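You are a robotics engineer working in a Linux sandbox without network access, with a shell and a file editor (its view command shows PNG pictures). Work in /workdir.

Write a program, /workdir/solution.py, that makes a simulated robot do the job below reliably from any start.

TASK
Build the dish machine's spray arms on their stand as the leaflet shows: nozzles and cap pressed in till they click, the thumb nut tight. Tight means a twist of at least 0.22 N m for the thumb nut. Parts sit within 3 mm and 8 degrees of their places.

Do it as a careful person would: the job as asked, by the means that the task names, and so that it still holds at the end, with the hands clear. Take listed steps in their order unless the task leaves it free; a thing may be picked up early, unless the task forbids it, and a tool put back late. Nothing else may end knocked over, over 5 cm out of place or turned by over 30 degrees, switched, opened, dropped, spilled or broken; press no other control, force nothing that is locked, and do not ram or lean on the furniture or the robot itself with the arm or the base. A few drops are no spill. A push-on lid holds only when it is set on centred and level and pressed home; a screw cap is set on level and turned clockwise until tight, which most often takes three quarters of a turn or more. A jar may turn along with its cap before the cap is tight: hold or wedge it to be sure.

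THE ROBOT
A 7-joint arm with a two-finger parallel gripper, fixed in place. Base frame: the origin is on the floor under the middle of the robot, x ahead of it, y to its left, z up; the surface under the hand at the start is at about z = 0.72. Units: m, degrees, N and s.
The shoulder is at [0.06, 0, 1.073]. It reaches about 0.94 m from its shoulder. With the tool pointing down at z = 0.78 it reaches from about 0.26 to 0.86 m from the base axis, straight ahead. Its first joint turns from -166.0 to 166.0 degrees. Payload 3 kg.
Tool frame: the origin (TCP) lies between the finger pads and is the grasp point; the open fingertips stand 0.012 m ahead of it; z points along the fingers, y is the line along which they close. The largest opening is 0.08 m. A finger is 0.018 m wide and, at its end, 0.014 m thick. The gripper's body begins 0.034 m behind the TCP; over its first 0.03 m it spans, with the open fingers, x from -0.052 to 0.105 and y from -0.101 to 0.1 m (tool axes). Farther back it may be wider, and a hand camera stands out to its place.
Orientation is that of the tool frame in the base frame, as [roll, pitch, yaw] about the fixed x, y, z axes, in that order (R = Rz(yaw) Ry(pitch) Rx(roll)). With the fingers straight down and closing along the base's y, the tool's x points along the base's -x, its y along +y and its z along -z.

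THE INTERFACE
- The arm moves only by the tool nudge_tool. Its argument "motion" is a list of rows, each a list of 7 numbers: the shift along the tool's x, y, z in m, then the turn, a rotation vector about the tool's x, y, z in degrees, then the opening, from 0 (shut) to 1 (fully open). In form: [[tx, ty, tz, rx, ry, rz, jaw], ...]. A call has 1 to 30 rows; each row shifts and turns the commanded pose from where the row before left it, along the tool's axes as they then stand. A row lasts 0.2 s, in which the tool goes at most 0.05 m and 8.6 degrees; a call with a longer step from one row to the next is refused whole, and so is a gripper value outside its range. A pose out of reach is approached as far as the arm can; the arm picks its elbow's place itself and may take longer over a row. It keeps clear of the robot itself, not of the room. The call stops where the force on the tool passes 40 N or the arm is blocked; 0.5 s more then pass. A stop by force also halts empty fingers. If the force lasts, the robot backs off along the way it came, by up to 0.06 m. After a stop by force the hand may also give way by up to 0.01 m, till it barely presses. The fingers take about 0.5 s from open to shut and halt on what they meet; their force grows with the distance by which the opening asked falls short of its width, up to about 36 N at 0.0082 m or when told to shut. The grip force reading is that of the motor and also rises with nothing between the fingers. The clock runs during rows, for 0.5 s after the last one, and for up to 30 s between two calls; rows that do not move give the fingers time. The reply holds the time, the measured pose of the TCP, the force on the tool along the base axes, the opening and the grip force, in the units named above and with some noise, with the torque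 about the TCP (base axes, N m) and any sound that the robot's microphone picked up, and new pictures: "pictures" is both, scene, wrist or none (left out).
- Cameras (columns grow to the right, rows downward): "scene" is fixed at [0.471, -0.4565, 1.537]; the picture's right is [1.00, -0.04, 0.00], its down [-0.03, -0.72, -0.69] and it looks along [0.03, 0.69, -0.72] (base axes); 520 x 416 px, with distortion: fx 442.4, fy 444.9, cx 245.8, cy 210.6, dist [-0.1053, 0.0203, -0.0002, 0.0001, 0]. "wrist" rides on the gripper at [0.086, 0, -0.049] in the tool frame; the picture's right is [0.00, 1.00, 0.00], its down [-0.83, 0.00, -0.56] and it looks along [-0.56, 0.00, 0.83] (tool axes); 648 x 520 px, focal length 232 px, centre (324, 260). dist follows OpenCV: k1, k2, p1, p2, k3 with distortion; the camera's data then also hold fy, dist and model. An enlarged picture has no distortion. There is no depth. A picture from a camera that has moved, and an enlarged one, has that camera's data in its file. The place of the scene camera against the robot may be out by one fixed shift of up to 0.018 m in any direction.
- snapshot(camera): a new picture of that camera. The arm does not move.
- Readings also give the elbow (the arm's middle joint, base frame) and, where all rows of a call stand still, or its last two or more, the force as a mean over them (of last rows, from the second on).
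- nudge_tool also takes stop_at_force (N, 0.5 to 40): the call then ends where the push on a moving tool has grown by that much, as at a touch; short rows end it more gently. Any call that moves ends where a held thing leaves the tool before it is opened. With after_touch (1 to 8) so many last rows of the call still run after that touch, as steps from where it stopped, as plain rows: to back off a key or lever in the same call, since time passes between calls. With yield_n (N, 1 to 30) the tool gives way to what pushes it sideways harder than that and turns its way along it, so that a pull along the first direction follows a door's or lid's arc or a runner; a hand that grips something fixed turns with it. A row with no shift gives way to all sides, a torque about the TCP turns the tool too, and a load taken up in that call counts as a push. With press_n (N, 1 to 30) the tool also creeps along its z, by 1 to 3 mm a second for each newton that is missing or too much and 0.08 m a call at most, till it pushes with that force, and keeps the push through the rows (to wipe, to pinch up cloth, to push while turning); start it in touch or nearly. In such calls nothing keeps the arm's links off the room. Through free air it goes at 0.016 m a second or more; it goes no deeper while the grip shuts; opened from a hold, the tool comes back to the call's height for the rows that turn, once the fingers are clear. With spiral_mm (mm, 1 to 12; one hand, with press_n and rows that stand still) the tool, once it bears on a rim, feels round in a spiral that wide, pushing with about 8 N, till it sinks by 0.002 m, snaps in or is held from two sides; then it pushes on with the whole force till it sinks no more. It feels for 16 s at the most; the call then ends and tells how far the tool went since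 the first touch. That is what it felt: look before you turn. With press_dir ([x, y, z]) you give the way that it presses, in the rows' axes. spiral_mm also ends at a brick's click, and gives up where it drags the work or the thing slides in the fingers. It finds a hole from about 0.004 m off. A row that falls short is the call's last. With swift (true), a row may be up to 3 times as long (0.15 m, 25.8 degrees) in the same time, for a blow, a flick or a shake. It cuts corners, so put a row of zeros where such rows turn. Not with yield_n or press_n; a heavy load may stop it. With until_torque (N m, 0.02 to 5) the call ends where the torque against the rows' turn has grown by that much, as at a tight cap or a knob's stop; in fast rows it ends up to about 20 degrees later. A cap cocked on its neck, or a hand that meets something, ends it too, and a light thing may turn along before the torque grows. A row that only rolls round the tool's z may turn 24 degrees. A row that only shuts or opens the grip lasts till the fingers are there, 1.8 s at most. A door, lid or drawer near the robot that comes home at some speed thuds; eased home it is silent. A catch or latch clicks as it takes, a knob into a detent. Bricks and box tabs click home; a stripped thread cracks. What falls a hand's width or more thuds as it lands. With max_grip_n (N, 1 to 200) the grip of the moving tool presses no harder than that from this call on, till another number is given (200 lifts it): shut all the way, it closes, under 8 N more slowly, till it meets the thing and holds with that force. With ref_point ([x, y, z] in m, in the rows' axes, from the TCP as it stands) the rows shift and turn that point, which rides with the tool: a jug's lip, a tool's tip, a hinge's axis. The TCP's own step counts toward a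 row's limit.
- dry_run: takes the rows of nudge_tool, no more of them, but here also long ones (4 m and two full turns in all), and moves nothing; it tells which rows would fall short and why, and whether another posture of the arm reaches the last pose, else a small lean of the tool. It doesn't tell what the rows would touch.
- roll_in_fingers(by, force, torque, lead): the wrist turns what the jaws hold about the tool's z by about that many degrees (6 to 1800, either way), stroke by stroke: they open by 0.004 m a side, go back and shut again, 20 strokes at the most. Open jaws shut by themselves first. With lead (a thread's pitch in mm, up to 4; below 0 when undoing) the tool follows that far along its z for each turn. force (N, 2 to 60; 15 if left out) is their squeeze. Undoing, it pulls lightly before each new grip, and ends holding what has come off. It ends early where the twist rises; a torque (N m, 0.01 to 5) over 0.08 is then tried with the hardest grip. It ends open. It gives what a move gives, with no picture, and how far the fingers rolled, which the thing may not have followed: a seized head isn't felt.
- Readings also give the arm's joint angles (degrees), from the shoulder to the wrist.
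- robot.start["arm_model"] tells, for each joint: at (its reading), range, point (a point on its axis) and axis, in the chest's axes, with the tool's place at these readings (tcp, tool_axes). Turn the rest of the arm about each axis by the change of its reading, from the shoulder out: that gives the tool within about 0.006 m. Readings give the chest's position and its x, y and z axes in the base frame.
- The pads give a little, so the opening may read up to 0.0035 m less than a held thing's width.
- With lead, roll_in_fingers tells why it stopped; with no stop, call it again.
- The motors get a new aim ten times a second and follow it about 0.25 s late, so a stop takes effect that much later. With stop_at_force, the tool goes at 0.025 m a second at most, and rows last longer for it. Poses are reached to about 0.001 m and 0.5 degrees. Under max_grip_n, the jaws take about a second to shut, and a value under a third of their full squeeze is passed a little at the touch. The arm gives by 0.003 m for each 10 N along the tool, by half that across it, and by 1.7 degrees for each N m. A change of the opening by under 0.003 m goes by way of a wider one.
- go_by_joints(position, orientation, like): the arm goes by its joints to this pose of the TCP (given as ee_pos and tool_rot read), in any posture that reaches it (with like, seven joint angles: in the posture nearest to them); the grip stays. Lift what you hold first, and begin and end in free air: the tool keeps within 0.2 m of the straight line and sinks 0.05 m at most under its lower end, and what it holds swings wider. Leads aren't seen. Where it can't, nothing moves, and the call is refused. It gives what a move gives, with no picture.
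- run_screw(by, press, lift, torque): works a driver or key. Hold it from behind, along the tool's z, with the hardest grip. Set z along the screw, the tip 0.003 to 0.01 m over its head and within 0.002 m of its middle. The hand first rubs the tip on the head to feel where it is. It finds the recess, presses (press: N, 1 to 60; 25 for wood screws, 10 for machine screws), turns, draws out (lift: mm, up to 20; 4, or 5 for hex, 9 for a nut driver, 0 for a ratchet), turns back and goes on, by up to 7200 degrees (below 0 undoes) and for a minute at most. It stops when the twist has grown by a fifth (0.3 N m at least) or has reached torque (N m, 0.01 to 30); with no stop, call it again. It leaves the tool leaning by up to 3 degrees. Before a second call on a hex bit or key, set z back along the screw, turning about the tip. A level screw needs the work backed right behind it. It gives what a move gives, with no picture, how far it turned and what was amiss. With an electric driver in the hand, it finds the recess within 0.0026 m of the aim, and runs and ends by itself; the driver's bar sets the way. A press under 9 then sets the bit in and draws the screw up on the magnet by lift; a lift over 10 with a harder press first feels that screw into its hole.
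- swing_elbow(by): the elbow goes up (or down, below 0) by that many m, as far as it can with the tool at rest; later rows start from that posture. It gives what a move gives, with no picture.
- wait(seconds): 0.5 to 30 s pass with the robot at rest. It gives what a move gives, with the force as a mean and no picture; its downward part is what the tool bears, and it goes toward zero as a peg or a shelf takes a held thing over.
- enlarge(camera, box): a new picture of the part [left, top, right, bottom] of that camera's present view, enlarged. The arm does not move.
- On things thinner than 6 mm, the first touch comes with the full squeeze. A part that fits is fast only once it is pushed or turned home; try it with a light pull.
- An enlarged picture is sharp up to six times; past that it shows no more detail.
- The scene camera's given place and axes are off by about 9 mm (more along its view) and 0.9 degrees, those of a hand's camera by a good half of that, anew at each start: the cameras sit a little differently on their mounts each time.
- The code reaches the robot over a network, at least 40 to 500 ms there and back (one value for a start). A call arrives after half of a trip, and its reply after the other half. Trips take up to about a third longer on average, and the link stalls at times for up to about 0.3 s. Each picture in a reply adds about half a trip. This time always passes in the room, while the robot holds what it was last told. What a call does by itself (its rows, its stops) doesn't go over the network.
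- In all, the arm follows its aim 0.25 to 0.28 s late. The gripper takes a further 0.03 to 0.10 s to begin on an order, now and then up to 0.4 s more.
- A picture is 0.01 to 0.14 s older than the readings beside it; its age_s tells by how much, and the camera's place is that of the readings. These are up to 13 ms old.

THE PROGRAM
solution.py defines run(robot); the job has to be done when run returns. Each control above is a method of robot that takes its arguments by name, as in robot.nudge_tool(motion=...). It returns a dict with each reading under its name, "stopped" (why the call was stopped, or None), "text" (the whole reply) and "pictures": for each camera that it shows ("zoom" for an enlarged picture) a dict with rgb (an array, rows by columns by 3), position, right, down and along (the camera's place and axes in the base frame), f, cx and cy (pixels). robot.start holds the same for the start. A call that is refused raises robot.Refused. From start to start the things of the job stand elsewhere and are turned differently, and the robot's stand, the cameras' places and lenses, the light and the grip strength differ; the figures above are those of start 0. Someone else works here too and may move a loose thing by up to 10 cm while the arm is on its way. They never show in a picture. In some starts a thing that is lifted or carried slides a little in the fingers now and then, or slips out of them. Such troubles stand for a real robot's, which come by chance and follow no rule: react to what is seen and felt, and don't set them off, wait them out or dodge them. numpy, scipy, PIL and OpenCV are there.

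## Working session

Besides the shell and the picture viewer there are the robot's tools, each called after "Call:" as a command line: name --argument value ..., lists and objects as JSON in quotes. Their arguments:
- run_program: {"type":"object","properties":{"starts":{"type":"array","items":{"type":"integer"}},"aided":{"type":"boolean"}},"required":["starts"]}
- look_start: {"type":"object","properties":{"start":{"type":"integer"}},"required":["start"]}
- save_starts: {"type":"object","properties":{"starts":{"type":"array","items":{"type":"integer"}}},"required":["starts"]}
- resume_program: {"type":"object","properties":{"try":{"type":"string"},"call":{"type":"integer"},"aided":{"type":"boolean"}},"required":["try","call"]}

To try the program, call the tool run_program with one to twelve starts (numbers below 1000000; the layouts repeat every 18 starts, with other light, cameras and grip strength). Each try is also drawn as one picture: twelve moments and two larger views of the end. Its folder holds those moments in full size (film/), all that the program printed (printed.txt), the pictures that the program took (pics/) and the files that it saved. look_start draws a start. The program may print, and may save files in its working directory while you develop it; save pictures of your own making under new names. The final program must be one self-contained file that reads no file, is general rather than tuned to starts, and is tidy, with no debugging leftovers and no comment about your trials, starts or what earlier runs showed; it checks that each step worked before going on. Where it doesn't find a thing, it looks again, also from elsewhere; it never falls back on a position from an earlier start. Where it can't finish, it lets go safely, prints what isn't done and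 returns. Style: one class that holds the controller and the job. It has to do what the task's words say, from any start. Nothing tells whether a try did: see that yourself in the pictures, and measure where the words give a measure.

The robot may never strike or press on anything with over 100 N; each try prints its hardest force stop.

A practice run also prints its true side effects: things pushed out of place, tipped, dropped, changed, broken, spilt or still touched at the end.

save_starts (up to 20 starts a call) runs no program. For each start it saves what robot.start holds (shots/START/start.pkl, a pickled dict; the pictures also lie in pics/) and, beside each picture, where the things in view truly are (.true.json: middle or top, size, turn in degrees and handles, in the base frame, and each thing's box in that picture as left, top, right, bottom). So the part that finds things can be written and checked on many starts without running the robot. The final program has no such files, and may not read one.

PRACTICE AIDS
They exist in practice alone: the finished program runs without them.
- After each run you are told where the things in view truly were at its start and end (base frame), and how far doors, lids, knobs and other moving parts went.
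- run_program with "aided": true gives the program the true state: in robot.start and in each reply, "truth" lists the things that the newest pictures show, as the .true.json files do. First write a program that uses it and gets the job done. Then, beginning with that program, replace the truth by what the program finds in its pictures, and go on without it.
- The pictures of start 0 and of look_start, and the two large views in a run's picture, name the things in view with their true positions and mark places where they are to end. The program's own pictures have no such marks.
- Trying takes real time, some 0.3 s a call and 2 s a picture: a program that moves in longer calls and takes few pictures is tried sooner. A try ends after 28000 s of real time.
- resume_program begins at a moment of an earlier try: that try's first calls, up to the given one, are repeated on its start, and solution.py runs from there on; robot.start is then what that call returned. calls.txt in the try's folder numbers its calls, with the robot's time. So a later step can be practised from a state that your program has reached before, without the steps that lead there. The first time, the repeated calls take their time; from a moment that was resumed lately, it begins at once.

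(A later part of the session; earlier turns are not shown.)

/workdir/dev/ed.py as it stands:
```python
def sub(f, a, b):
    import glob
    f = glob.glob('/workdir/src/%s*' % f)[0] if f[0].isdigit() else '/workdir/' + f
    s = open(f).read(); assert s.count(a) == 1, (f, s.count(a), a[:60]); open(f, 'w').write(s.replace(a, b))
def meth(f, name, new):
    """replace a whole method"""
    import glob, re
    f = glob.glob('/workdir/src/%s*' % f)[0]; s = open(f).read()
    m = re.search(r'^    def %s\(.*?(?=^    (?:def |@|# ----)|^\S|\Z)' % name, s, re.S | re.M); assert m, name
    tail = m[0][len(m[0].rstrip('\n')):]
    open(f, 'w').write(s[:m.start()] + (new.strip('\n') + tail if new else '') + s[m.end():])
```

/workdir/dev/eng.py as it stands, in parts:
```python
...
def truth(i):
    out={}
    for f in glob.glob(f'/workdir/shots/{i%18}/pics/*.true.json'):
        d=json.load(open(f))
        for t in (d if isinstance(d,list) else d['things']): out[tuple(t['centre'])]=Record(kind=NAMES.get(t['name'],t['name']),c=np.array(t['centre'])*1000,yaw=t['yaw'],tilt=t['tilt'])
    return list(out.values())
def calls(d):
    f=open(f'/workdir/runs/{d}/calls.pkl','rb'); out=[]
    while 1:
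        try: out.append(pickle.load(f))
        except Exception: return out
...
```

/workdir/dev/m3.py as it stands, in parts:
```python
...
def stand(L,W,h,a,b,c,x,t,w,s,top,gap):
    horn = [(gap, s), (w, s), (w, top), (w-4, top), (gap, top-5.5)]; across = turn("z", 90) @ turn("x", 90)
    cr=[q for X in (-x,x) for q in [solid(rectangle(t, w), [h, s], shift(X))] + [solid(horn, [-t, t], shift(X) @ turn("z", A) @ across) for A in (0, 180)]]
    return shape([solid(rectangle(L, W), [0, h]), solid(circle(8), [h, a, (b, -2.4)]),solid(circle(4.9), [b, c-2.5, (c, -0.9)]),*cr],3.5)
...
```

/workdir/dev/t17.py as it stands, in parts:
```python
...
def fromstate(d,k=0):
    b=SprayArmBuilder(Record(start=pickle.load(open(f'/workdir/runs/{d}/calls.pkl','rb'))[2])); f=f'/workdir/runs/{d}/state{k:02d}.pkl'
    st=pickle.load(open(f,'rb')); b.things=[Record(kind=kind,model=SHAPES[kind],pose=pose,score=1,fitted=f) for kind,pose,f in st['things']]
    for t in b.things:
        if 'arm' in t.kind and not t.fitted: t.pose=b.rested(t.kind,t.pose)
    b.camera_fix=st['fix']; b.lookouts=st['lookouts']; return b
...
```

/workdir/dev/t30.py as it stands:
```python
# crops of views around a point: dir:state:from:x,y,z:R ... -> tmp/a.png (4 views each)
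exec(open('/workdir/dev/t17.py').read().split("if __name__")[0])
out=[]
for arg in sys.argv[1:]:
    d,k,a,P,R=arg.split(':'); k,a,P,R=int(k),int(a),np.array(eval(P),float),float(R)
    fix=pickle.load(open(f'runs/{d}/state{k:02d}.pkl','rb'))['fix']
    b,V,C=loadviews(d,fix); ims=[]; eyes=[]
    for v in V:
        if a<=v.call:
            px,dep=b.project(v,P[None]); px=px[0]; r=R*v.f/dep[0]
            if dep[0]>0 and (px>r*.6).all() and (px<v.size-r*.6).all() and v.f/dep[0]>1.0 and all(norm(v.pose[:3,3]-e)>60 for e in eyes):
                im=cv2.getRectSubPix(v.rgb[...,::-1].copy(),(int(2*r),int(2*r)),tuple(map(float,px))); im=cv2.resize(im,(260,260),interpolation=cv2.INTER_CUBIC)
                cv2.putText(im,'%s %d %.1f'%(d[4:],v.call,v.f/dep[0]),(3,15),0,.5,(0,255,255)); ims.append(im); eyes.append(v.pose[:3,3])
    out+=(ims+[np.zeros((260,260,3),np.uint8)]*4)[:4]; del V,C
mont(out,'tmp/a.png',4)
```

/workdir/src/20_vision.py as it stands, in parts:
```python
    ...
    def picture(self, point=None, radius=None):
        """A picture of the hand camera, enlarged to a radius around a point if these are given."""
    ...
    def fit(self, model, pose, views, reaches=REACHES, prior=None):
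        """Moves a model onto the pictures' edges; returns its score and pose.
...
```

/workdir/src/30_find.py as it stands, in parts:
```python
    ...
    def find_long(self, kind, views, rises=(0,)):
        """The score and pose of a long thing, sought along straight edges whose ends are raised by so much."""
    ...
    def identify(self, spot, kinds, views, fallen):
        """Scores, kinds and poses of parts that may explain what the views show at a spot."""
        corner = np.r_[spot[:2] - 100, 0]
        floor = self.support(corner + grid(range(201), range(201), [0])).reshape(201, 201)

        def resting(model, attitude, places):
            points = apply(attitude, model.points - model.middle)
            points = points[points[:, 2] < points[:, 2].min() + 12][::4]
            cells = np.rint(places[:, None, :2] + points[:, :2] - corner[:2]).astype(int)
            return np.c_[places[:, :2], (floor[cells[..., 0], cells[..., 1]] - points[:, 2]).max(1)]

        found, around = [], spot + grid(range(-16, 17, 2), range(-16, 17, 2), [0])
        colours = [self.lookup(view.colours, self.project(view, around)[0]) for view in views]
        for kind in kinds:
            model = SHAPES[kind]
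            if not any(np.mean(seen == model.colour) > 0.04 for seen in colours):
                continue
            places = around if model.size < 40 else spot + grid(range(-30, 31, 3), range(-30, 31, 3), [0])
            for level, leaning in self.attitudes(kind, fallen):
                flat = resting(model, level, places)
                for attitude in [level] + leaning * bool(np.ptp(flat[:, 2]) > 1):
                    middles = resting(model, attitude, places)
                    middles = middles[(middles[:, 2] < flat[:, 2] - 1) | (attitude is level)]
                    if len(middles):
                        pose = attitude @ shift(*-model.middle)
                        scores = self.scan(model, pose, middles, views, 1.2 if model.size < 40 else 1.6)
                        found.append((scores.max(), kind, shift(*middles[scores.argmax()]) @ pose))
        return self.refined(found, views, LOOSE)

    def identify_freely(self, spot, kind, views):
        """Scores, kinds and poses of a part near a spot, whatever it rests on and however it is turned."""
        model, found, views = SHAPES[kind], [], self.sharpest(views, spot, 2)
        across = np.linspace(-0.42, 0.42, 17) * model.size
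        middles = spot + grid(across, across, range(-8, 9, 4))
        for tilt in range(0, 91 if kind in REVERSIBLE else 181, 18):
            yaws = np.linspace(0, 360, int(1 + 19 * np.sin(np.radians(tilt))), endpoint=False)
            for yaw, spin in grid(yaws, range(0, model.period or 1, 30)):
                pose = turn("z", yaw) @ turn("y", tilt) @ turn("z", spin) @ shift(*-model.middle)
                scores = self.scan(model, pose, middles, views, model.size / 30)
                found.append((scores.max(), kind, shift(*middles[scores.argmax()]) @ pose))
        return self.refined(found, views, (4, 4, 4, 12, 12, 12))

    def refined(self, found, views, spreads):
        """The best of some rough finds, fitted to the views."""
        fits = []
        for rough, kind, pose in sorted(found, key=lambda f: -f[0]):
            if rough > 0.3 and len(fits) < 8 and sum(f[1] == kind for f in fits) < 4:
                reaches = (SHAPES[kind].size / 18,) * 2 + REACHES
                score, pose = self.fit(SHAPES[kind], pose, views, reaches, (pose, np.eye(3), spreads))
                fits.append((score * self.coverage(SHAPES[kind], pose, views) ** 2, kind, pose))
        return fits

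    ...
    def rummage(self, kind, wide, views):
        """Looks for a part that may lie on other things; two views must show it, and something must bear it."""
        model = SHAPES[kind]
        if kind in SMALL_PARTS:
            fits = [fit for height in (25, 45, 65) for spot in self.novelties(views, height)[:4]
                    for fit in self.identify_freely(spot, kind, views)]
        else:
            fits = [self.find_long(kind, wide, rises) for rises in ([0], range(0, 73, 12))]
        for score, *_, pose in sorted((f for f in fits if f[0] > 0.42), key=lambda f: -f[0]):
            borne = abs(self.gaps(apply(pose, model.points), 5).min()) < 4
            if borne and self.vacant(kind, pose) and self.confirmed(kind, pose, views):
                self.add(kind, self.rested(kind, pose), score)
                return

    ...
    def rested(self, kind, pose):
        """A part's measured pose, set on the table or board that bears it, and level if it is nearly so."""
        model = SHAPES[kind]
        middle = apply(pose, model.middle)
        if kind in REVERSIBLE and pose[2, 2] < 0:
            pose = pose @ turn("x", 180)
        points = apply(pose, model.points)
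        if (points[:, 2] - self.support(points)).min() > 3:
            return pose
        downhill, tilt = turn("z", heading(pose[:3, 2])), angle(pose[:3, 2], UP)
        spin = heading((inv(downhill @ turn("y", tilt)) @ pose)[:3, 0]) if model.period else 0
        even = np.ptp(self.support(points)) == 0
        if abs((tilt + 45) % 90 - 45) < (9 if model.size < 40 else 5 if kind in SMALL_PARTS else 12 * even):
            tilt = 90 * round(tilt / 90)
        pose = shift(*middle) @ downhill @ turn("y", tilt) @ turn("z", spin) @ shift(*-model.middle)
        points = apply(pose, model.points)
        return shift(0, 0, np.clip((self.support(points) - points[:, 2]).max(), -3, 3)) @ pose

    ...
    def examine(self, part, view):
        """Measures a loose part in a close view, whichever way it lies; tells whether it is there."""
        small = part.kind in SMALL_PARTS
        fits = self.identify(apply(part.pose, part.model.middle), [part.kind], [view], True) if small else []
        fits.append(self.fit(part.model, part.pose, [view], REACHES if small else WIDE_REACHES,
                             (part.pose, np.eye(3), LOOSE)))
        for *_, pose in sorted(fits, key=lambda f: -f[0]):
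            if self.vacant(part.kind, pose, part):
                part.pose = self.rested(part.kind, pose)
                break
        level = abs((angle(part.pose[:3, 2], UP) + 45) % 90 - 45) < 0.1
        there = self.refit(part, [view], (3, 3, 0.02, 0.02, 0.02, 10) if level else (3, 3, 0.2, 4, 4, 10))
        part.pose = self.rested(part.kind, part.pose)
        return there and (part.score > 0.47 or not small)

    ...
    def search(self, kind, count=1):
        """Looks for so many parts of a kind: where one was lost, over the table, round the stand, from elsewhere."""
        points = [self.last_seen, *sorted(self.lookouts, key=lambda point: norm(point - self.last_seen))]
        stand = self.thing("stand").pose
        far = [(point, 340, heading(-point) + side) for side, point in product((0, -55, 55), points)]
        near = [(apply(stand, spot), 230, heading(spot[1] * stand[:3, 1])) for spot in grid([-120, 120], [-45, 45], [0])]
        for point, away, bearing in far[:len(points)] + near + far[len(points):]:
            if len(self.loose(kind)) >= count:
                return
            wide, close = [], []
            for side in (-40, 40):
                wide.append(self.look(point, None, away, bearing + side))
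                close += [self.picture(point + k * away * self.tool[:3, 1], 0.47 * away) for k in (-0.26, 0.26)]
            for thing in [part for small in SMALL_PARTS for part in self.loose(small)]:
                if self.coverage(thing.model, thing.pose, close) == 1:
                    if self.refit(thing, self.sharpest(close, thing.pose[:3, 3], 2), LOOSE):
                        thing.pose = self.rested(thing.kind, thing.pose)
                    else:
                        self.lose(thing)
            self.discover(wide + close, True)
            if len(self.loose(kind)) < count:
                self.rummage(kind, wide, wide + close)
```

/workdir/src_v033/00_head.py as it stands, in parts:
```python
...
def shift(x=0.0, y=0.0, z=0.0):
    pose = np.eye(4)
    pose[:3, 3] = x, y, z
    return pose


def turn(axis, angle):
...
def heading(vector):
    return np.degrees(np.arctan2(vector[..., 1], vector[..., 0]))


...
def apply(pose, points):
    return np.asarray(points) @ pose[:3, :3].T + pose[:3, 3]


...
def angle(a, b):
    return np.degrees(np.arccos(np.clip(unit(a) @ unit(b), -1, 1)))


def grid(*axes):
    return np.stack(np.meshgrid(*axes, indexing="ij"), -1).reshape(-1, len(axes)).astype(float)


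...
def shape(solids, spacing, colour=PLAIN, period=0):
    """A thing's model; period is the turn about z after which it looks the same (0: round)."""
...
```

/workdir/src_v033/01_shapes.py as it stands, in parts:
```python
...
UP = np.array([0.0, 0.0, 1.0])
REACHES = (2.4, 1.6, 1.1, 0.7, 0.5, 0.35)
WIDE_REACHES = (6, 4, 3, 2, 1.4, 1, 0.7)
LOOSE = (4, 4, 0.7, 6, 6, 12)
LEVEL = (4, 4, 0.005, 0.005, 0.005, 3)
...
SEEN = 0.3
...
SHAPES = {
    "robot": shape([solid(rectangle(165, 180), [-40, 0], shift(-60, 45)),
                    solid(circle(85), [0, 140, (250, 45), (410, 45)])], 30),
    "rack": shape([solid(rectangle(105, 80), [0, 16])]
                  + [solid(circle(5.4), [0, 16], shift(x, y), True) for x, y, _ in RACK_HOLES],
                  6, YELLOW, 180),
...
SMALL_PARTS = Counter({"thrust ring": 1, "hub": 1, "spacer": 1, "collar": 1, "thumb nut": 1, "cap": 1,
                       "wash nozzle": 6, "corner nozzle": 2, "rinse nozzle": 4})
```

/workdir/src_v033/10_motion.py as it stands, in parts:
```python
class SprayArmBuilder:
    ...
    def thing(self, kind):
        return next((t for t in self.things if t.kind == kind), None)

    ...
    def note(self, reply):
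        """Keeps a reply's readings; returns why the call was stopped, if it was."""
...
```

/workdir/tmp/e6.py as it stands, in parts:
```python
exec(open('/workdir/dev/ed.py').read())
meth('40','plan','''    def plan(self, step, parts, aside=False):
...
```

```bash
cd /workdir && f(){ awk -v a=$2 -v b=$3 '/^[0-9]/{n=$1} n>=a&&n<=b&&/#/{print n, $0}' runs/$1/trace.txt | grep -vE "refit search" | cut -c1-140; }; f 042_start116 20 112 | grep -vE "add (wash|rinse|corner) noz"; echo; f 042_start116 397 470; echo; f 042_start119 285 420 | head -40; echo; f 042_start125 30 50
```

```text
24    # add rack 1.00 [ 432.5 -292.   728. ] tilt 0
27    # calibrate OK [-2.6 -6.6  4.3  3.4  2.4 -0.4]
27    # add leaflet 1.00 [757.7  98.4 853.9] tilt 0
27    # add stand 1.00 [458.3   4.9 787.3] tilt 0
33    # calibrate OK [-2.4 -7.2  4.2  2.6  2.3 -0.5]
33    # add mat 1.00 [444.5 339.5 724. ] tilt 0
33    # add wash arm 1.00 [301.4  25.7 730.9] tilt 3
33    # add rinse arm 1.00 [444.9 423.9 736.6] tilt 5
33    # refit survey leaflet 0.73 at [757.4  98.1 853.9] d [-0.4 -0.3  0. ] [0.  0.  0.1] tilt 0
33    # refit survey stand 0.53 at [458.7   5.1 787.3] d [ 0.4  0.3 -0. ] [0.  0.  0.1] tilt 0
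33    # refit survey mat 0.57 at [445. 342. 724.] d [ 0.5  2.5 -0. ] [ 0.   0.  -0.6] tilt 0
33    # refit survey wash arm 0.68 at [301.5  25.7 731. ] d [0.1 0.1 0.1] [ 0. -0.  0.] tilt 3
33    # refit survey rinse arm 0.63 at [444.8 425.  735.9] d [-0.1  1.1 -0.7] [-0.8 -0.  -0.1] tilt 4
33    # add cap 0.72 [622.9 197.3 728.5] tilt 0
33    # add thumb nut 0.65 [412.5 265.9 736. ] tilt 0
33    # add thrust ring 0.64 [250.2 298.4 725. ] tilt 0
33    # add spacer 0.61 [527.2 347.5 740. ] tilt 0
33    # add collar 0.53 [592.1 338.8 731.7] tilt 20
93    # add hub 0.56 [276.3 394.1 761.3] tilt 11
93    # STEP 0 thrust ring call 93
93    # plan thrust ring 8.4s cost 14.9 grip 0.0 risk 14.3 open 14 tilt 0 lift 71.5 [249.9 297.4 733.5]
96    # refit examine thrust ring 0.04 at [251.1 295.5 725. ] d [0. 0. 0.] [0. 0. 0.] tilt 0
96    # LOSE thrust ring [251.1 295.5 720. ]
106    # add thrust ring 0.61 [257.6 247.3 725. ] tilt 0
106    # plan thrust ring 10.2s cost 15.4 grip 0.0 risk 14.3 open 14 tilt 0 lift 71.5 [257.6 247.3 733.5]
109    # refit examine thrust ring 0.73 at [257.5 247.4 725. ] d [-0.1  0.1 -0. ] [-0. -0. -0.] tilt 0
109    # plan thrust ring 12.8s cost 14.6 grip 0.0 risk 14.3 open 14 tilt 0 lift 71.5 [257.5 247.4 733.5]
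112    # refit examine thrust ring 0.72 at [257.5 247.4 725. ] d [-0.2  0.1 -0. ] [-0.  -0.   0.8] tilt 0
112    # plan thrust ring 10.3s cost 14.6 grip 0.0 risk 14.3 open 14 tilt 0 lift 71.5 [257.5 247.4 733.5]

397    # TRAVEL FAILED [458.2   5.7 901.3]
397    # LOSE thumb nut [458.2   4.5 884.8]
407    # add thumb nut 0.63 [432.8 213.3 728. ] tilt 0
407    # plan thumb nut 0.2s cost 3.7 grip 2.5 risk 0.0 open 14 tilt 10 lift 0 [432.9 214.7 737.4]
410    # refit examine thumb nut 0.79 at [432.7 213.2 728. ] d [-0.   0.2  0. ] [ 0.  -0.  -0.2] tilt 0
410    # plan thumb nut 0.4s cost 5.0 grip 2.5 risk 0.0 open 14 tilt 10 lift 0 [432.9 214.5 737.4]
418    # held thumb nut 0.74 d [-0.3  0.   0. ] [-0.2 -0.8 -0. ]
419    # refit measure_base stand 0.75 at [458.1   4.9 787.4] d [-0.  -0.2  0.1] [0. 0. 0.] tilt 0
419    # aim [459.6   5.8 850.8] lift 0.0
422    # insert thumb nut OK False [ 0.1 -0.3  0.4] [-0.5  0.2 -0.4]
426    # refit seated thumb nut 0.83 at [458.    4.7 841.3] d [-0.1 -0.2  0.5] [ 0.9 -0.5  0.1] tilt 1

286    # refit examine rinse arm 0.30 at [144.4 577.8 744.3] d [-0.1  0.8 -0. ] [ 0.2  2.  -0.4] tilt 17
286    # plan rinse arm 0.2s cost 0.6 grip 0.0 risk 0.4 open 14 tilt 17 lift 2.0 [143.3 580.8 757.9]
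289    # LOSE rinse arm [145.2 575.6 739.6]
392    # add rinse arm 0.68 [145.5 576.2 735.1] tilt 13
392    # plan rinse arm 0.2s cost 1.1 grip 0.0 risk 0.4 open 14 tilt 13 lift 2.0 [143.7 578.  745.8]
395    # refit examine rinse arm 0.75 at [145.6 575.8 734.8] d [-0.2 -0.1 -0.1] [-0.2 -0.  -0.1] tilt 18
395    # plan rinse arm 0.2s cost 2.2 grip 0.0 risk 0.4 open 9 tilt 18 lift 2.0 [143.2 578.2 745.4]
402    # held rinse arm 0.62 d [-0.4  0.2  0.5] [-0.  -0.3 -0.3]
403    # refit measure_base stand 0.79 at [532.8 334.2 787.5] d [ 0.1 -0.   0.3] [ 0. -0.  0.] tilt 0
403    # aim [533.1 334.1 817.6] lift 2.6
407    # insert rinse arm OK False [-0.   0.6  2. ] [ 0.1  0.6 -2. ]
411    # refit seated rinse arm 0.62 at [532.2 334.6 804.7] d [-0.6  0.4 -2. ] [ 0.  -0.7  0.1] tilt 1
414    # refit seated rinse arm 0.63 at [532.1 334.3 806.3] d [-0.7  0.1 -0.4] [-0.7 -0.2  0.3] tilt 1
414    # STEP 13 collar call 414
414    # plan collar 0.3s cost 0.6 grip 0.0 risk 0.0 open 14 tilt 0 lift 0 [275.5 486.2 741.5]
417    # refit examine collar 0.84 at [275.8 486.5 733. ] d [-0.   0.1  0. ] [0.  0.  1.5] tilt 0
417    # plan collar 0.2s cost 0.2 grip 0.0 risk 0.0 open 14 tilt 0 lift 0 [275.8 486.5 741.5]

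33    # calibrate OK [ 3.2 -2.7  3.7  1.7  6.7 -3.5]
33    # add mat 1.00 [558.8 384.9 724. ] tilt 0
33    # add wash arm 1.00 [408.7  60.6 730.2] tilt 3
33    # add rinse arm 1.00 [566.9 470.4 735.3] tilt 3
33    # refit survey leaflet 0.72 at [873.4  95.8 853.9] d [-0.9 -0.5 -0. ] [-0.  0.  0.] tilt 0
33    # refit survey stand 0.56 at [601.3  66.8 787.1] d [ 0.3 -0.5 -0. ] [ 0.  0. -0.] tilt 0
33    # refit survey mat 0.60 at [559.1 387.7 724. ] d [ 0.3  2.8 -0. ] [0.  0.  0.3] tilt 0
33    # refit survey wash arm 0.74 at [408.3  60.4 730.3] d [-0.4 -0.2  0.1] [0.1 2.2 0. ] tilt 1
33    # refit survey rinse arm 0.72 at [567.1 470.1 734.9] d [ 0.2 -0.3 -0.4] [-2.7  0.1 -0. ] tilt 1
33    # add rinse nozzle 0.81 [334.7  96.7 732. ] tilt 0
33    # add cap 0.77 [674.9 404.8 736.5] tilt 0
33    # add spacer 0.72 [534.8 587.  732. ] tilt 0
33    # add rinse nozzle 0.72 [ 498.2 -118.3  732. ] tilt 0
33    # add wash nozzle 0.71 [356.9 -86.6 732. ] tilt 0
33    # add rinse nozzle 0.71 [ 450.7 -440.4  732. ] tilt 0
33    # add corner nozzle 0.70 [ 377.4 -265.9  732. ] tilt 0
33    # add rinse nozzle 0.70 [ 430.7 -350.6  732. ] tilt 0
33    # add corner nozzle 0.67 [ 711.4 -386.2  732. ] tilt 0
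33    # add wash nozzle 0.66 [469.3 -63.3 732. ] tilt 0
33    # add hub 0.65 [560.7 394.  762.5] tilt 0
33    # add thumb nut 0.65 [441.8 322.8 736. ] tilt 0
33    # add thrust ring 0.65 [368.4 473.8 725. ] tilt 0
33    # add wash nozzle 0.64 [358.2 157.1 732. ] tilt 0
33    # add wash nozzle 0.60 [ 547.5 -396.3  732. ] tilt 0
33    # add wash nozzle 0.59 [ 470.5 -378.7  732. ] tilt 0
33    # add collar 0.52 [361.6 324.3 725. ] tilt 0
33    # add wash nozzle 0.49 [746.5 -56.9 732. ] tilt 0
33    # STEP 0 thrust ring call 33
33    # plan thrust ring 10.2s cost 15.8 grip 0.0 risk 14.3 open 14 tilt 0 lift 71.5 [368.4 473.8 733.5]
36    # refit examine thrust ring 0.76 at [367.8 473.6 725. ] d [-0.3 -0.  -0. ] [ 0.  -0.  -1.7] tilt 0
36    # plan thrust ring 9.8s cost 14.5 grip 0.0 risk 14.3 open 14 tilt 0 lift 71.5 [367.8 473.6 733.5]
39    # LOSE thrust ring [367.8 473.6 720. ]
```

```bash
cd /workdir && awk '/^[0-9]/{n=$1} n>=405&&n<=472' runs/042_start123/trace.txt | sed -E 's/^([0-9]+) [^ ]+ [^ ]+ /\1 /; s/q\[[^]]*\]//; s/p\[[^]]*\]//; s/F\[[^]]*\]//' | cut -c1-90
```

```text
405 nudge roll<snug  r[-180. 0. 12.7]  Mz0.29 w34.5 
406 nudge roll<snug  r[180. -0.1 10.7]  Mz0.30 w34.5 
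407 nudge roll<snug  r[-180. -0.1 8.8]  Mz0.33 w34.5 
408 nudge roll<snug  r[-180. -0.1 6.7]  Mz0.29 w34.4 
409 nudge roll<snug  r[-180. -0.2 5. ]  Mz0.24 w34.4 
410 nudge roll<snug  r[180. -0.2 2.9]  Mz0.25 w34.4 
411 nudge roll<snug  r[180. -0.2 0.7]  Mz0.29 w34.4 
412 nudge roll<snug  r[180. -0.2 -1.4]  Mz0.33 w34.4 
413 nudge roll<snug  r[180. -0.3 -3. ]  Mz0.36 w34.4 
414 nudge roll<snug  r[179.8 0.1 -5.3]  Mz0.31 w34.6 
415 nudge roll<snug  r[179.8 0.1 -7.3]  Mz0.33 w35.0 
416 nudge roll<snug  r[179.8 0.1 -9.1]  Mz0.34 w35.3 
417 nudge roll<snug  r[179.8 0.1 -11.2]  Mz0.26 w35.4 
418 nudge roll<snug  r[179.7 0.1 -13.4]  Mz0.33 w35.3 
419 nudge roll<snug  r[179.7 0.1 -15.4]  Mz0.29 w35.7 
420 nudge roll<snug  r[179.7 0.1 -17.3]  Mz0.27 w35.5 
421 nudge roll<snug  r[179.8 0.1 -19.4]  Mz0.24 w35.5 
422 nudge roll<snug  r[179.7 0.1 -21.6]  Mz0.23 w35.5 
423 nudge roll<snug  r[179.8 0.1 -23.3]  Mz0.17 w35.5 
   # snug 0.333
424 nudge tighten  r[179.8 0.1 -23.9]  Mz0.02 w47.4 
425 nudge roll<tighten  r[179.8 0.1 30.1]  Mz0.00 w47.4 
426 nudge tighten  r[179.7 0. 30.1]  Mz0.08 w35.1 
427 nudge roll<tighten  r[-179.9 0.1 15.6]  Mz0.12 w35.1  STOPPED:stopped in row 2: the to
428 nudge tighten  r[-179.9 0.1 15.1]  Mz-0.02 w47.3 
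429 nudge roll<tighten  r[-179.9 0.1 15.1]  Mz0.04 w47.3 
430 nudge tighten  r[179.7 0.1 15. ]  Mz-0.01 w35.3 
431 nudge roll<snug  r[179.8 0.1 13.9]  Mz0.31 w35.4 
432 nudge roll<snug  r[179.9 0.2 11.9]  Mz0.17 w35.8 
433 nudge roll<snug  r[-180. 0.2 9.7]  Mz0.21 w35.3 
434 nudge roll<snug  r[-180. 0.2 7.4]  Mz0.17 w36.0 
435 nudge roll<snug  r[180. 0.2 5.6]  Mz0.16 w36.0 
436 nudge roll<snug  r[180. 0.3 3.4]  Mz0.07 w35.6 
437 nudge roll<snug  r[179.9 0.3 1.2]  Mz0.05 w35.6 
   # snug 0.230
438 nudge tighten  r[179.9 0.3 1.2]  Mz0.00 w47.8 
439 nudge roll<tighten  r[179.9 0.3 15.9]  Mz-0.01 w47.8 
440 nudge tighten  r[179.9 0.2 15.4]  Mz0.06 w35.0 
441 nudge roll<tighten  r[-180. 0.2 13.6]  Mz0.02 w35.3  STOPPED:stopped in row 2: the tor
442 nudge tighten  r[-180. 0.2 13.6]  Mz0.00 w47.5 
443 nudge roll<tighten  r[-180. 0.2 13.6]  Mz-0.05 w47.5 
444 nudge tighten  r[-180. 0.1 13.6]  Mz-0.01 w35.6 
445 nudge roll<snug  r[-180. 0. 12.]  Mz0.26 w35.6 
446 nudge roll<snug  r[180. 0. 10.]  Mz0.25 w35.4 
447 nudge roll<snug  r[-179.9 0. 8. ]  Mz0.23 w35.4 
448 nudge roll<snug  r[-179.9 0. 6.1]  Mz0.20 w35.4 
449 nudge roll<snug  r[-180. 0. 3.9]  Mz0.18 w35.4 
450 nudge roll<snug  r[-180. -0.1 1.9]  Mz0.13 w35.6 
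451 nudge roll<snug  r[180. -0.1 0. ]  Mz0.12 w35.3 
   # snug 0.247
452 nudge tighten  r[-180. -0.1 -0.5]  Mz0.01 w47.3 
453 nudge roll<tighten  r[-180. -0.1 13.5]  Mz0.01 w47.3 
454 nudge tighten  r[-180. -0.1 13.7]  Mz0.02 w35.3 
455 nudge roll<tighten  r[-179.9 0. 7.7]  Mz0.03 w34.6  STOPPED:stopped in row 2: the torq
456 nudge tighten  r[-179.9 0. 7.7]  Mz-0.04 w47.6 
457 nudge roll<tighten  r[-179.9 0. 7.7]  Mz-0.03 w47.6 
458 nudge tighten  r[-179.9 0. 7.7]  Mz0.03 w34.4 
459 nudge roll<snug  r[180. 0. 6.5]  Mz0.26 w34.4 
460 nudge roll<snug  r[-180. 0. 4.2]  Mz0.17 w34.4 
461 nudge roll<snug  r[180. 0.1 2.5]  Mz0.41 w34.4 
462 nudge roll<snug  r[-180. 0.1 0.5]  Mz0.37 w34.4 
463 nudge roll<snug  r[-180. 0.1 -1.5]  Mz0.33 w34.4 
464 nudge roll<snug  r[-180. 0.1 -3.3]  Mz0.43 w34.4 
465 nudge roll<snug  r[-180. 0.1 -5.4]  Mz0.37 w35.0 
466 nudge roll<snug  r[180. 0.1 -7.5]  Mz0.38 w35.0 
467 nudge roll<snug  r[180. 0. -9.7]  Mz0.25 w35.3 
468 nudge roll<snug  r[-180. 0. -11.6]  Mz0.28 w35.5 
469 nudge roll<snug  r[-180. 0. -13.5]  Mz0.27 w35.5 
   # snug 0.393
470 nudge tighten  r[-180. 0. -14.]  Mz-0.02 w47.5 
471 nudge tighten  r[-180. -0.1 -14. ]  Mz0.05 w47.5 
472 enlar seated<tighten
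   # refit seated thumb nut 0.81 at [362.4 347.8 832.1] d [-0.1 -0.4  0.4] [ 0.3  0.7 -3.2
```

```bash
cd /workdir && grep -nE "rinse arm|survey mat|add mat" runs/042_start119/trace.txt | cut -c1-150 | head -20; awk '/^[0-9]/{n=$1} n>=283&&n<=292' runs/042_start119/trace.txt | cut -c1-170; python3 dev/t30.py 042_start119:12:283:145,576,735:130 042_start116:0:1:275,399,758:60 && python3 - <<'E'
import cv2,glob,numpy as np
a=cv2.imread('tmp/a.png'); fs=sorted(glob.glob('runs/042_start119/o*examine_rinsearm.jpg'))
b=np.hstack([cv2.resize(cv2.imread(f),(a.shape[1]//2,int(a.shape[1]//2*520/648))) for f in fs[:2]])
cv2.imwrite('tmp/a.png',np.vstack([a,b]))
E
```

```text
40:   # add mat 1.00 [281. 551. 724.] tilt 0
42:   # add rinse arm 1.00 [143.8 577.9 737. ] tilt 2
45:   # refit survey mat 0.61 at [280.1 550.4 724. ] d [-0.9 -0.6 -0. ] [0. 0. 0.] tilt 0
47:   # refit survey rinse arm 0.46 at [143.6 577.5 736.2] d [-0.1 -0.4 -0.9] [2.2 1.8 0. ] tilt 4
430:   # STEP 12 rinse arm call 280
431:   # plan rinse arm 0.2s cost 1.3 grip 0.0 risk 0.4 open 14 tilt 4 lift 2.0 [143.9 576.7 749.1]
435:   # refit examine rinse arm 0.35 at [145.3 576.4 739. ] d [ 0.2  0.3 -0. ] [-1.5  1.2 -0.1] tilt 17
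436:   # plan rinse arm 0.1s cost 0.9 grip 0.0 risk 0.4 open 14 tilt 17 lift 2.0 [143.7 579.1 752.6]
440:   # refit examine rinse arm 0.30 at [144.4 577.8 744.3] d [-0.1  0.8 -0. ] [ 0.2  2.  -0.4] tilt 17
441:   # plan rinse arm 0.2s cost 0.6 grip 0.0 risk 0.4 open 14 tilt 17 lift 2.0 [143.3 580.8 757.9]
445:   # LOSE rinse arm [145.2 575.6 739.6]
571:   # add rinse arm 0.68 [145.5 576.2 735.1] tilt 13
572:   # plan rinse arm 0.2s cost 1.1 grip 0.0 risk 0.4 open 14 tilt 13 lift 2.0 [143.7 578.  745.8]
576:   # refit examine rinse arm 0.75 at [145.6 575.8 734.8] d [-0.2 -0.1 -0.1] [-0.2 -0.  -0.1] tilt 18
577:   # plan rinse arm 0.2s cost 2.2 grip 0.0 risk 0.4 open 9 tilt 18 lift 2.0 [143.2 578.2 745.4]
585:   # held rinse arm 0.62 d [-0.4  0.2  0.5] [-0.  -0.3 -0.3]
593:   # insert rinse arm OK False [-0.   0.6  2. ] [ 0.1  0.6 -2. ]
598:   # refit seated rinse arm 0.62 at [532.2 334.6 804.7] d [-0.6  0.4 -2. ] [ 0.  -0.7  0.1] tilt 1
602:   # refit seated rinse arm 0.63 at [532.1 334.3 806.3] d [-0.7  0.1 -0.4] [-0.7 -0.2  0.3] tilt 1
730:   # refit tighten rinse arm 0.68 at [532.5 334.1 806.7] d [-0.3 -0.1 -0. ] [ 0.   0.  -4.1] tilt 0
283 795/101 None enlar approach<fetch
   # refit examine rinse arm 0.35 at [145.3 576.4 739. ] d [ 0.2  0.3 -0. ] [-1.5  1.2 -0.1] tilt 17
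   # plan rinse arm 0.1s cost 0.9 grip 0.0 risk 0.4 open 14 tilt 17 lift 2.0 [143.7 579.1 752.6]
284 796/101 509.3 go_by travel<approach p[134.9 590.1 800.2] r[163.5 2.6 39.1] F[-0.7 0.4 -0.1] Mz0.00 w58.2 q[ 88 37 -3 105 -10 52 -127]
285 797/101 510.7 nudge travel<approach p[134.7 590.1 800.5] r[163.6 2.5 39.2] F[-0.5 0.7 -0.1] Mz0.02 w58.2 q[ 88 37 -3 105 -10 52 -127]
286 798/101 None enlar approach<fetch
   # refit examine rinse arm 0.30 at [144.4 577.8 744.3] d [-0.1  0.8 -0. ] [ 0.2  2.  -0.4] tilt 17
   # plan rinse arm 0.2s cost 0.6 grip 0.0 risk 0.4 open 14 tilt 17 lift 2.0 [143.3 580.8 757.9]
287 799/101 512.8 nudge fetch p[139.3 586.3 785.1] r[163.9 5.2 38. ] F[ 0. -0.3 0.8] Mz0.00 w58.2 q[ 85 40 -2 104 -8 52 -129]
288 801/101 515.0 nudge lower<fetch p[143.7 580.9 758.4] r[163.9 5.2 38. ] F[-0.1 0.1 -0.1] Mz-0.01 w58.2 q[ 85 42 -1 104 -9 50 -128]
289 801/101 516.8 nudge fetch p[143.2 581. 758.1] r[164.1 5.3 38. ] F[-1.1 -0.1 1.2] Mz0.00 w0.1 q[ 85 42 -1 104 -9 49 -129]
   # LOSE rinse arm [145.2 575.6 739.6]
290 802/101 518.4 nudge let_go<fetch p[143.2 581. 758.1] r[164.1 5.3 38. ] F[0.1 0. 0. ] Mz-0.02 w0.1 q[ 85 42 -1 104 -9 49 -129]
291 803/101 520.2 nudge let_go<fetch p[143.1 580.8 758.8] r[164.1 5.3 38. ] F[0.4 0.5 0.1] Mz-0.02 w51.6 q[ 85 42 -1 104 -9 49 -129]
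292 804/101 521.8 nudge let_go<fetch p[143.1 580.8 797.8] r[164.1 5.3 38. ] F[ 0. -0.2 0.3] Mz0.01 w51.6 q[ 85 37 -2 105 -8 53 -130]
```

View /workdir/tmp/a.png

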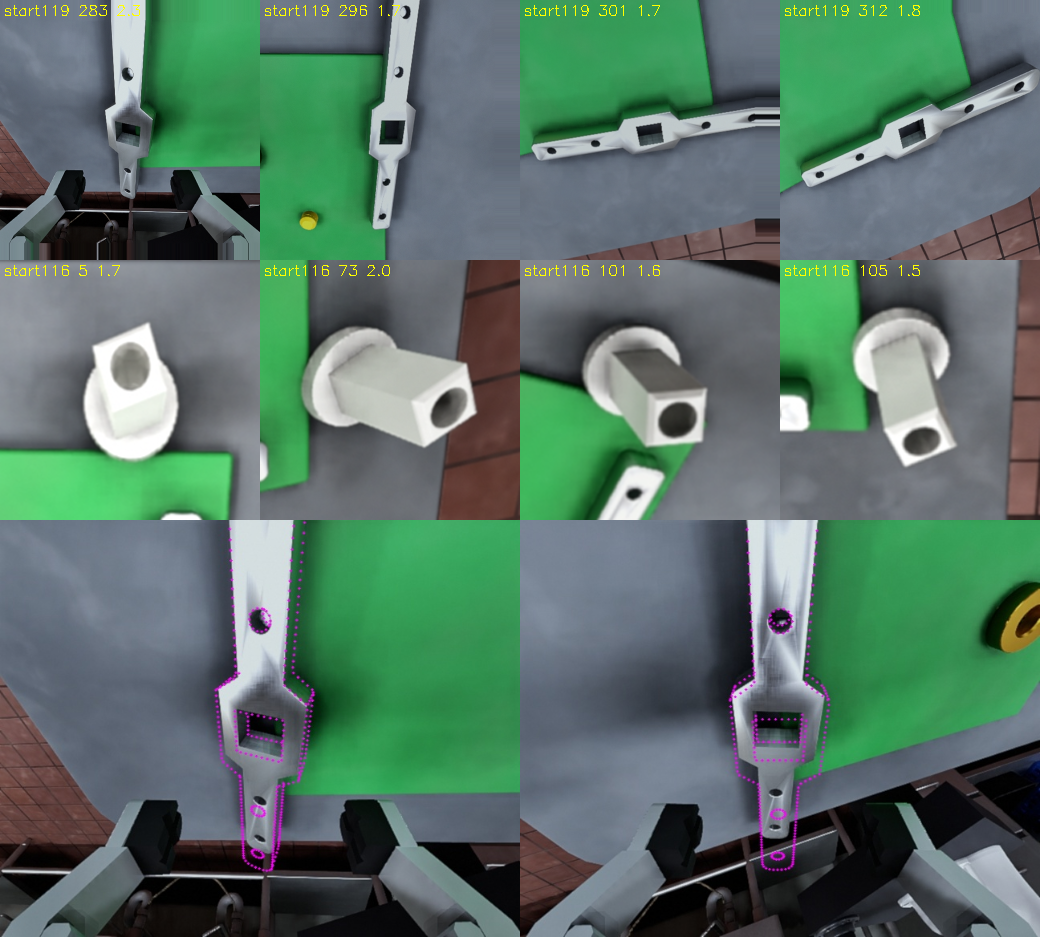

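```bash
cd /workdir && cp -r src src_v042 && cat > /tmp/e.py <<'E'
exec(open('dev/ed.py').read())
sub('30',"""        def resting(model, attitude, places):
""","""        def resting(model, attitude, places, heights):
""")
sub('30',"(floor[cells[..., 0], cells[..., 1]] - points[:, 2]).max(1)]","(heights[cells[..., 0], cells[..., 1]] - points[:, 2]).max(1)]")
sub('30',"""reshape(201, 201)
""","""reshape(201, 201)
        widened = cv2.dilate(floor, np.ones((9, 9), np.uint8))
""")
sub('30',"flat = resting(model, level, places)","flat = resting(model, level, places, widened)")
sub('30',"middles = resting(model, attitude, places)","middles = resting(model, attitude, places, floor)")
sub('30','''    def refined(self, found''','''    def tipped(self, kind, pose, views):
        """Scores and poses of a spray arm near a pose, where it may be tipped either way about its length."""
        model = SHAPES[kind]
        starts = [pose @ shift(*model.middle) @ turn("x", a) @ shift(*-model.middle) for a in (0, -14, 14)]
        return [self.fit(model, start, views, WIDE_REACHES, (start, np.eye(3), FREE)) for start in starts]

    def refined(self, found''')
sub('30',"self.refined(found, views, (4, 4, 4, 12, 12, 12))","self.refined(found, views, FREE)")
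sub('01',"LOOSE = (4","FREE = (4, 4, 4, 12, 12, 12)\nLOOSE = (4")
sub('30',"""            fits = [self.find_long(kind, wide, rises) for rises in ([0], range(0, 73, 12))]
""","""            rough = [self.find_long(kind, wide, rises) for rises in ([0], range(0, 73, 12))]
            fits = [fit for score, pose in rough if score > SEEN for fit in self.tipped(kind, pose, views)]
""")
sub('30',"""        fits = self.identify(apply(part.pose, part.model.middle), [part.kind], [view], True) if small else []
        fits.append(self.fit(part.model, part.pose, [view], REACHES if small else WIDE_REACHES,
                             (part.pose, np.eye(3), LOOSE)))
""","""        if small:
            fits = self.identify(apply(part.pose, part.model.middle), [part.kind], [view], True)
            fits.append(self.fit(part.model, part.pose, [view], REACHES, (part.pose, np.eye(3), LOOSE)))
        else:
            fits = self.tipped(part.kind, part.pose, [view])
""")
sub('30',"""            tilt = 90 * round(tilt / 90)
""","""            tilt = 90 * round(tilt / 90)
        elif kind not in SMALL_PARTS:
            return pose
""")
sub('30',"""        near = [(apply(stand, spot), 230, heading(spot[1] * stand[:3, 1])) for spot in grid([-120, 120], [-45, 45], [0])]
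""","""        corners = grid([-120, 120], [-45, 45], [0])
        near = [(apply(stand, corner), 230, heading(corner[1] * stand[:3, 1])) for corner in corners]
""")
E
python3 /tmp/e.py
cat > dev/t39.py <<'E'
# replay the examines of arms against the truth
exec(open('/workdir/dev/t17.py').read().split("if __name__")[0])
import re
for d in sys.argv[1:]:
    lines=open(f'runs/{d}/trace.txt').read().split('\n'); ex=[]; n=0
    for l in lines:
        if l[:1].isdigit(): n=int(l.split()[0])
        m=re.search(r'refit examine (\w+ arm) (\S+) at \[(.*?)\]',l)
        if m: ex.append((n,m[1],m[2],np.array(m[3].split(),float)))
    b=fromstate(d,0); C=calls(d); T=truth(int(d.split('start')[1])); out=[]
    for kind,k in (('wash arm',2),('rinse arm',12)):
        b=fromstate(d,k); part=b.thing(kind); t=[t for t in T if t.kind==kind][0]
        for n,kd,s,p in ex:
            if kd!=kind or n<pickle.load(open(f'runs/{d}/state{k:02d}.pkl','rb'))['call']: continue
            C2=[c for c in C if not isinstance(c[2],str)]
            b.note(C2[n-1][2]); b.robot.snapshot=lambda **k:{'pictures':{'wrist':C2[n][2]['pictures']['zoom']}}
            b.examine(part,b.picture()); e=apply(part.pose,part.model.middle)-t.c
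            out.append('%s %s>%.2f e%.1f>%.1f z%+.1f t%.0f/%.0f'%(kind[0],s,part.score,norm(p-t.c),norm(e),e[2],angle(part.pose[:3,2],UP),t.tilt))
    print(d[4:],' | '.join(out),flush=True)
E
export OMP_NUM_THREADS=1 OPENBLAS_NUM_THREADS=1; ls runs | grep -E '^0(42|3[123])' | xargs -P2 -n4 python3 dev/t39.py 2>&1 | tail -40
```

```text
start89 w 0.74>0.74 e0.4>0.4 z+0.0 t0/0 | r 0.76>0.76 e1.0>1.1 z+0.0 t0/0
start100 w 0.74>0.74 e0.2>0.3 z+0.0 t0/0 | r 0.70>0.70 e0.4>0.4 z+0.0 t0/0
start97 w 0.80>0.80 e0.4>0.4 z+0.0 t0/0 | r 0.81>0.82 e0.8>1.0 z-0.1 t14/14
start101 w 0.80>0.80 e0.6>0.6 z+0.0 t0/0 | r 0.39>0.37 e3.4>2.9 z+1.8 t5/18 | r 0.60>0.74 e1.3>2.0 z-1.6 t18/18
start98 w 0.80>0.80 e1.0>1.0 z+0.0 t0/0 | r 0.77>0.77 e0.6>0.7 z+0.0 t0/0
start102 w 0.70>0.70 e0.6>0.6 z+0.0 t0/0 | r 0.72>0.73 e0.7>1.0 z-0.7 t5/5 | r 0.72>0.73 e0.9>1.0 z-0.6 t5/5
start99 w 0.74>0.74 e0.9>0.9 z+0.0 t0/0 | r 0.73>0.77 e1.0>1.2 z-0.6 t3/4
start104 w 0.74>0.75 e0.8>0.8 z+0.0 t0/0 | r 0.74>0.74 e0.6>0.8 z-0.7 t6/6
start103 w 0.78>0.78 e1.0>1.0 z+0.0 t0/0 | r 0.76>0.78 e0.8>1.4 z-0.7 t12/13
start110 w 0.76>0.76 e0.2>0.2 z+0.0 t0/0 | r 0.66>0.77 e0.9>1.8 z-1.3 t1/0
start105 w 0.82>0.82 e0.7>0.7 z+0.0 t0/0 | r 0.76>0.83 e0.5>1.6 z-1.3 t0/0
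start117 w 0.70>0.70 e0.9>1.0 z+0.0 t0/0 | r 0.74>0.75 e0.6>0.9 z-0.3 t3/4
start106 w 0.79>0.79 e0.3>0.3 z+0.0 t0/0 | r 0.70>0.70 e0.6>0.7 z+0.0 t0/0
start108 w 0.74>0.74 e0.6>0.6 z+0.0 t0/0 | r 0.77>0.79 e0.8>1.1 z-0.4 t3/3
start120 w 0.66>0.66 e0.8>0.9 z+0.0 t0/0 | r 0.60>0.61 e0.8>1.3 z-1.1 t4/5 | r 0.72>0.72 e0.7>1.0 z-0.7 t5/5
start122 w 0.73>0.73 e0.6>0.5 z+0.0 t0/0 | r 0.74>0.74 e0.8>0.8 z-0.6 t6/6
start107 w 0.61>0.61 e0.4>0.5 z+0.0 t0/0 | r 0.68>0.68 e1.0>1.0 z+0.0 t0/0
Traceback (most recent call last):
  File "/workdir/dev/t39.py", line 12, in <module>
    b=fromstate(d,k); part=b.thing(kind); t=[t for t in T if t.kind==kind][0]
  File "<string>", line 5, in fromstate
FileNotFoundError: [Errno 2] No such file or directory: '/workdir/runs/033_start113/state12.pkl'
start109 w 0.80>0.80 e0.7>0.7 z+0.0 t0/0 | r 0.76>0.82 e0.8>1.8 z-1.0 t0/0
start111 w 0.72>0.72 e0.3>0.3 z+0.0 t0/0 | r 0.71>0.72 e0.6>0.7 z-0.5 t4/5
start112 w 0.69>0.69 e0.3>0.4 z+0.0 t0/0 | r 0.53>0.47 e2.4>1.9 z-0.6 t15/0 | r 0.61>0.72 e0.9>1.4 z-1.3 t1/0 | r 0.60>0.71 e2.4>2.0 z-1.1 t1/0
start114 w 0.79>0.79 e0.5>0.5 z+0.0 t0/0 | r 0.63>0.79 e0.9>2.2 z-1.7 t11/12
start115 w 0.74>0.74 e0.3>0.3 z+0.0 t0/0 | r 0.78>0.78 e0.5>0.5 z+0.1 t14/14
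start116 w 0.68>0.68 e0.5>0.5 z+0.0 t0/0 | r 0.66>0.66 e0.4>0.4 z+0.0 t0/0
start118 w 0.63>0.62 e0.5>0.5 z+0.0 t0/0 | r 0.67>0.67 e0.1>0.2 z+0.0 t0/0
start119 w 0.76>0.76 e0.4>0.4 z+0.0 t0/0 | r 0.35>0.50 e4.0>5.6 z-5.2 t11/18 | r 0.30>0.77 e9.5>0.7 z-0.6 t18/18 | r 0.75>0.76 e0.7>1.0 z-0.6 t18/18
start123 w 0.77>0.77 e0.6>0.5 z+0.0 t0/0 | r 0.75>0.81 e0.1>1.3 z-1.1 t0/0
start124 w 0.72>0.72 e0.2>0.2 z+0.0 t0/0 | r 0.71>0.71 e1.2>1.2 z+0.0 t0/0
start125 w 0.78>0.77 e0.3>0.3 z+0.0 t0/0 | r 0.72>0.72 e0.9>0.9 z+0.0 t0/0
```

```bash
cd /workdir && export OMP_NUM_THREADS=1 OPENBLAS_NUM_THREADS=1; cat > /tmp/try.sh <<'E'
cp src/30_find.py /tmp/30.bak
for v in "WIDE_REACHES * 2, (start, np.eye(3), FREE)" "WIDE_REACHES * 2, (start, np.eye(3), LOOSE)" "np.repeat(WIDE_REACHES, 3), (start, np.eye(3), FREE)" "np.repeat(WIDE_REACHES, 3), (start, np.eye(3), (4,4,0.3,6,6,12))"; do
 cp /tmp/30.bak src/30_find.py; V="$v" python3 - <<'P'
import os
exec(open('dev/ed.py').read()); sub('30','WIDE_REACHES, (start, np.eye(3), FREE)',os.environ['V'])
P
 echo "$v"; echo 031_start101 042_start119 033_start112 042_start114 | xargs -P2 -n2 python3 dev/t39.py | sed 's/ w [^|]*|//'
done; cp /tmp/30.bak src/30_find.py
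E
bash /tmp/try.sh
```

```text
WIDE_REACHES * 2, (start, np.eye(3), FREE)
start101 r 0.39>0.37 e3.4>2.9 z+1.8 t5/18 | r 0.60>0.71 e1.3>3.4 z-3.0 t14/18
start112 r 0.53>0.38 e2.4>3.0 z+2.5 t12/0 | r 0.61>0.71 e0.9>1.4 z-1.3 t1/0 | r 0.60>0.71 e2.4>2.0 z-1.1 t1/0
start114 r 0.63>0.79 e0.9>2.2 z-1.7 t11/12
start119 r 0.35>0.71 e4.0>0.8 z-0.7 t17/18 | r 0.30>0.77 e9.5>0.6 z-0.5 t18/18 | r 0.75>0.76 e0.7>1.0 z-0.6 t18/18
WIDE_REACHES * 2, (start, np.eye(3), LOOSE)
start101 r 0.39>0.71 e3.4>0.7 z-0.6 t18/18 | r 0.60>0.73 e1.3>2.1 z-1.7 t17/18
start112 r 0.53>0.67 e2.4>0.7 z+0.3 t1/0 | r 0.61>0.71 e0.9>0.9 z-0.9 t1/0 | r 0.60>0.71 e2.4>2.0 z-1.0 t1/0
start114 r 0.63>0.77 e0.9>1.3 z-0.9 t12/12
start119 r 0.35>0.67 e4.0>0.9 z+0.5 t18/18 | r 0.30>0.77 e9.5>0.5 z-0.3 t18/18 | r 0.75>0.75 e0.7>1.0 z-0.6 t18/18
np.repeat(WIDE_REACHES, 3), (start, np.eye(3), FREE)
start101 r 0.39>0.37 e3.4>2.9 z+1.8 t5/18 | r 0.60>0.71 e1.3>3.4 z-3.0 t14/18
start112 r 0.53>0.77 e2.4>3.6 z-3.1 t2/0 | r 0.61>0.72 e0.9>1.4 z-1.4 t1/0 | r 0.60>0.71 e2.4>2.0 z-1.1 t1/0
start114 r 0.63>0.79 e0.9>2.2 z-1.7 t11/12
start119 r 0.35>0.71 e4.0>0.8 z-0.7 t17/18 | r 0.30>0.77 e9.5>0.6 z-0.5 t18/18 | r 0.75>0.76 e0.7>1.0 z-0.6 t18/18
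np.repeat(WIDE_REACHES, 3), (start, np.eye(3), (4,4,0.3,6,6,12))
start101 r 0.39>0.58 e3.4>2.5 z+1.6 t17/18 | r 0.60>0.59 e1.3>1.9 z+1.5 t14/18
start112 r 0.53>0.53 e2.4>2.7 z+2.4 t1/0 | r 0.61>0.49 e0.9>3.0 z+2.2 t3/0 | r 0.60>0.50 e2.4>3.8 z+2.1 t3/0
start114 r 0.63>0.68 e0.9>0.6 z+0.1 t11/12
start119 r 0.35>0.54 e4.0>3.5 z+2.8 t22/18 | r 0.30>0.55 e9.5>3.2 z+2.6 t22/18 | r 0.75>0.57 e0.7>2.3 z+2.1 t19/18
```

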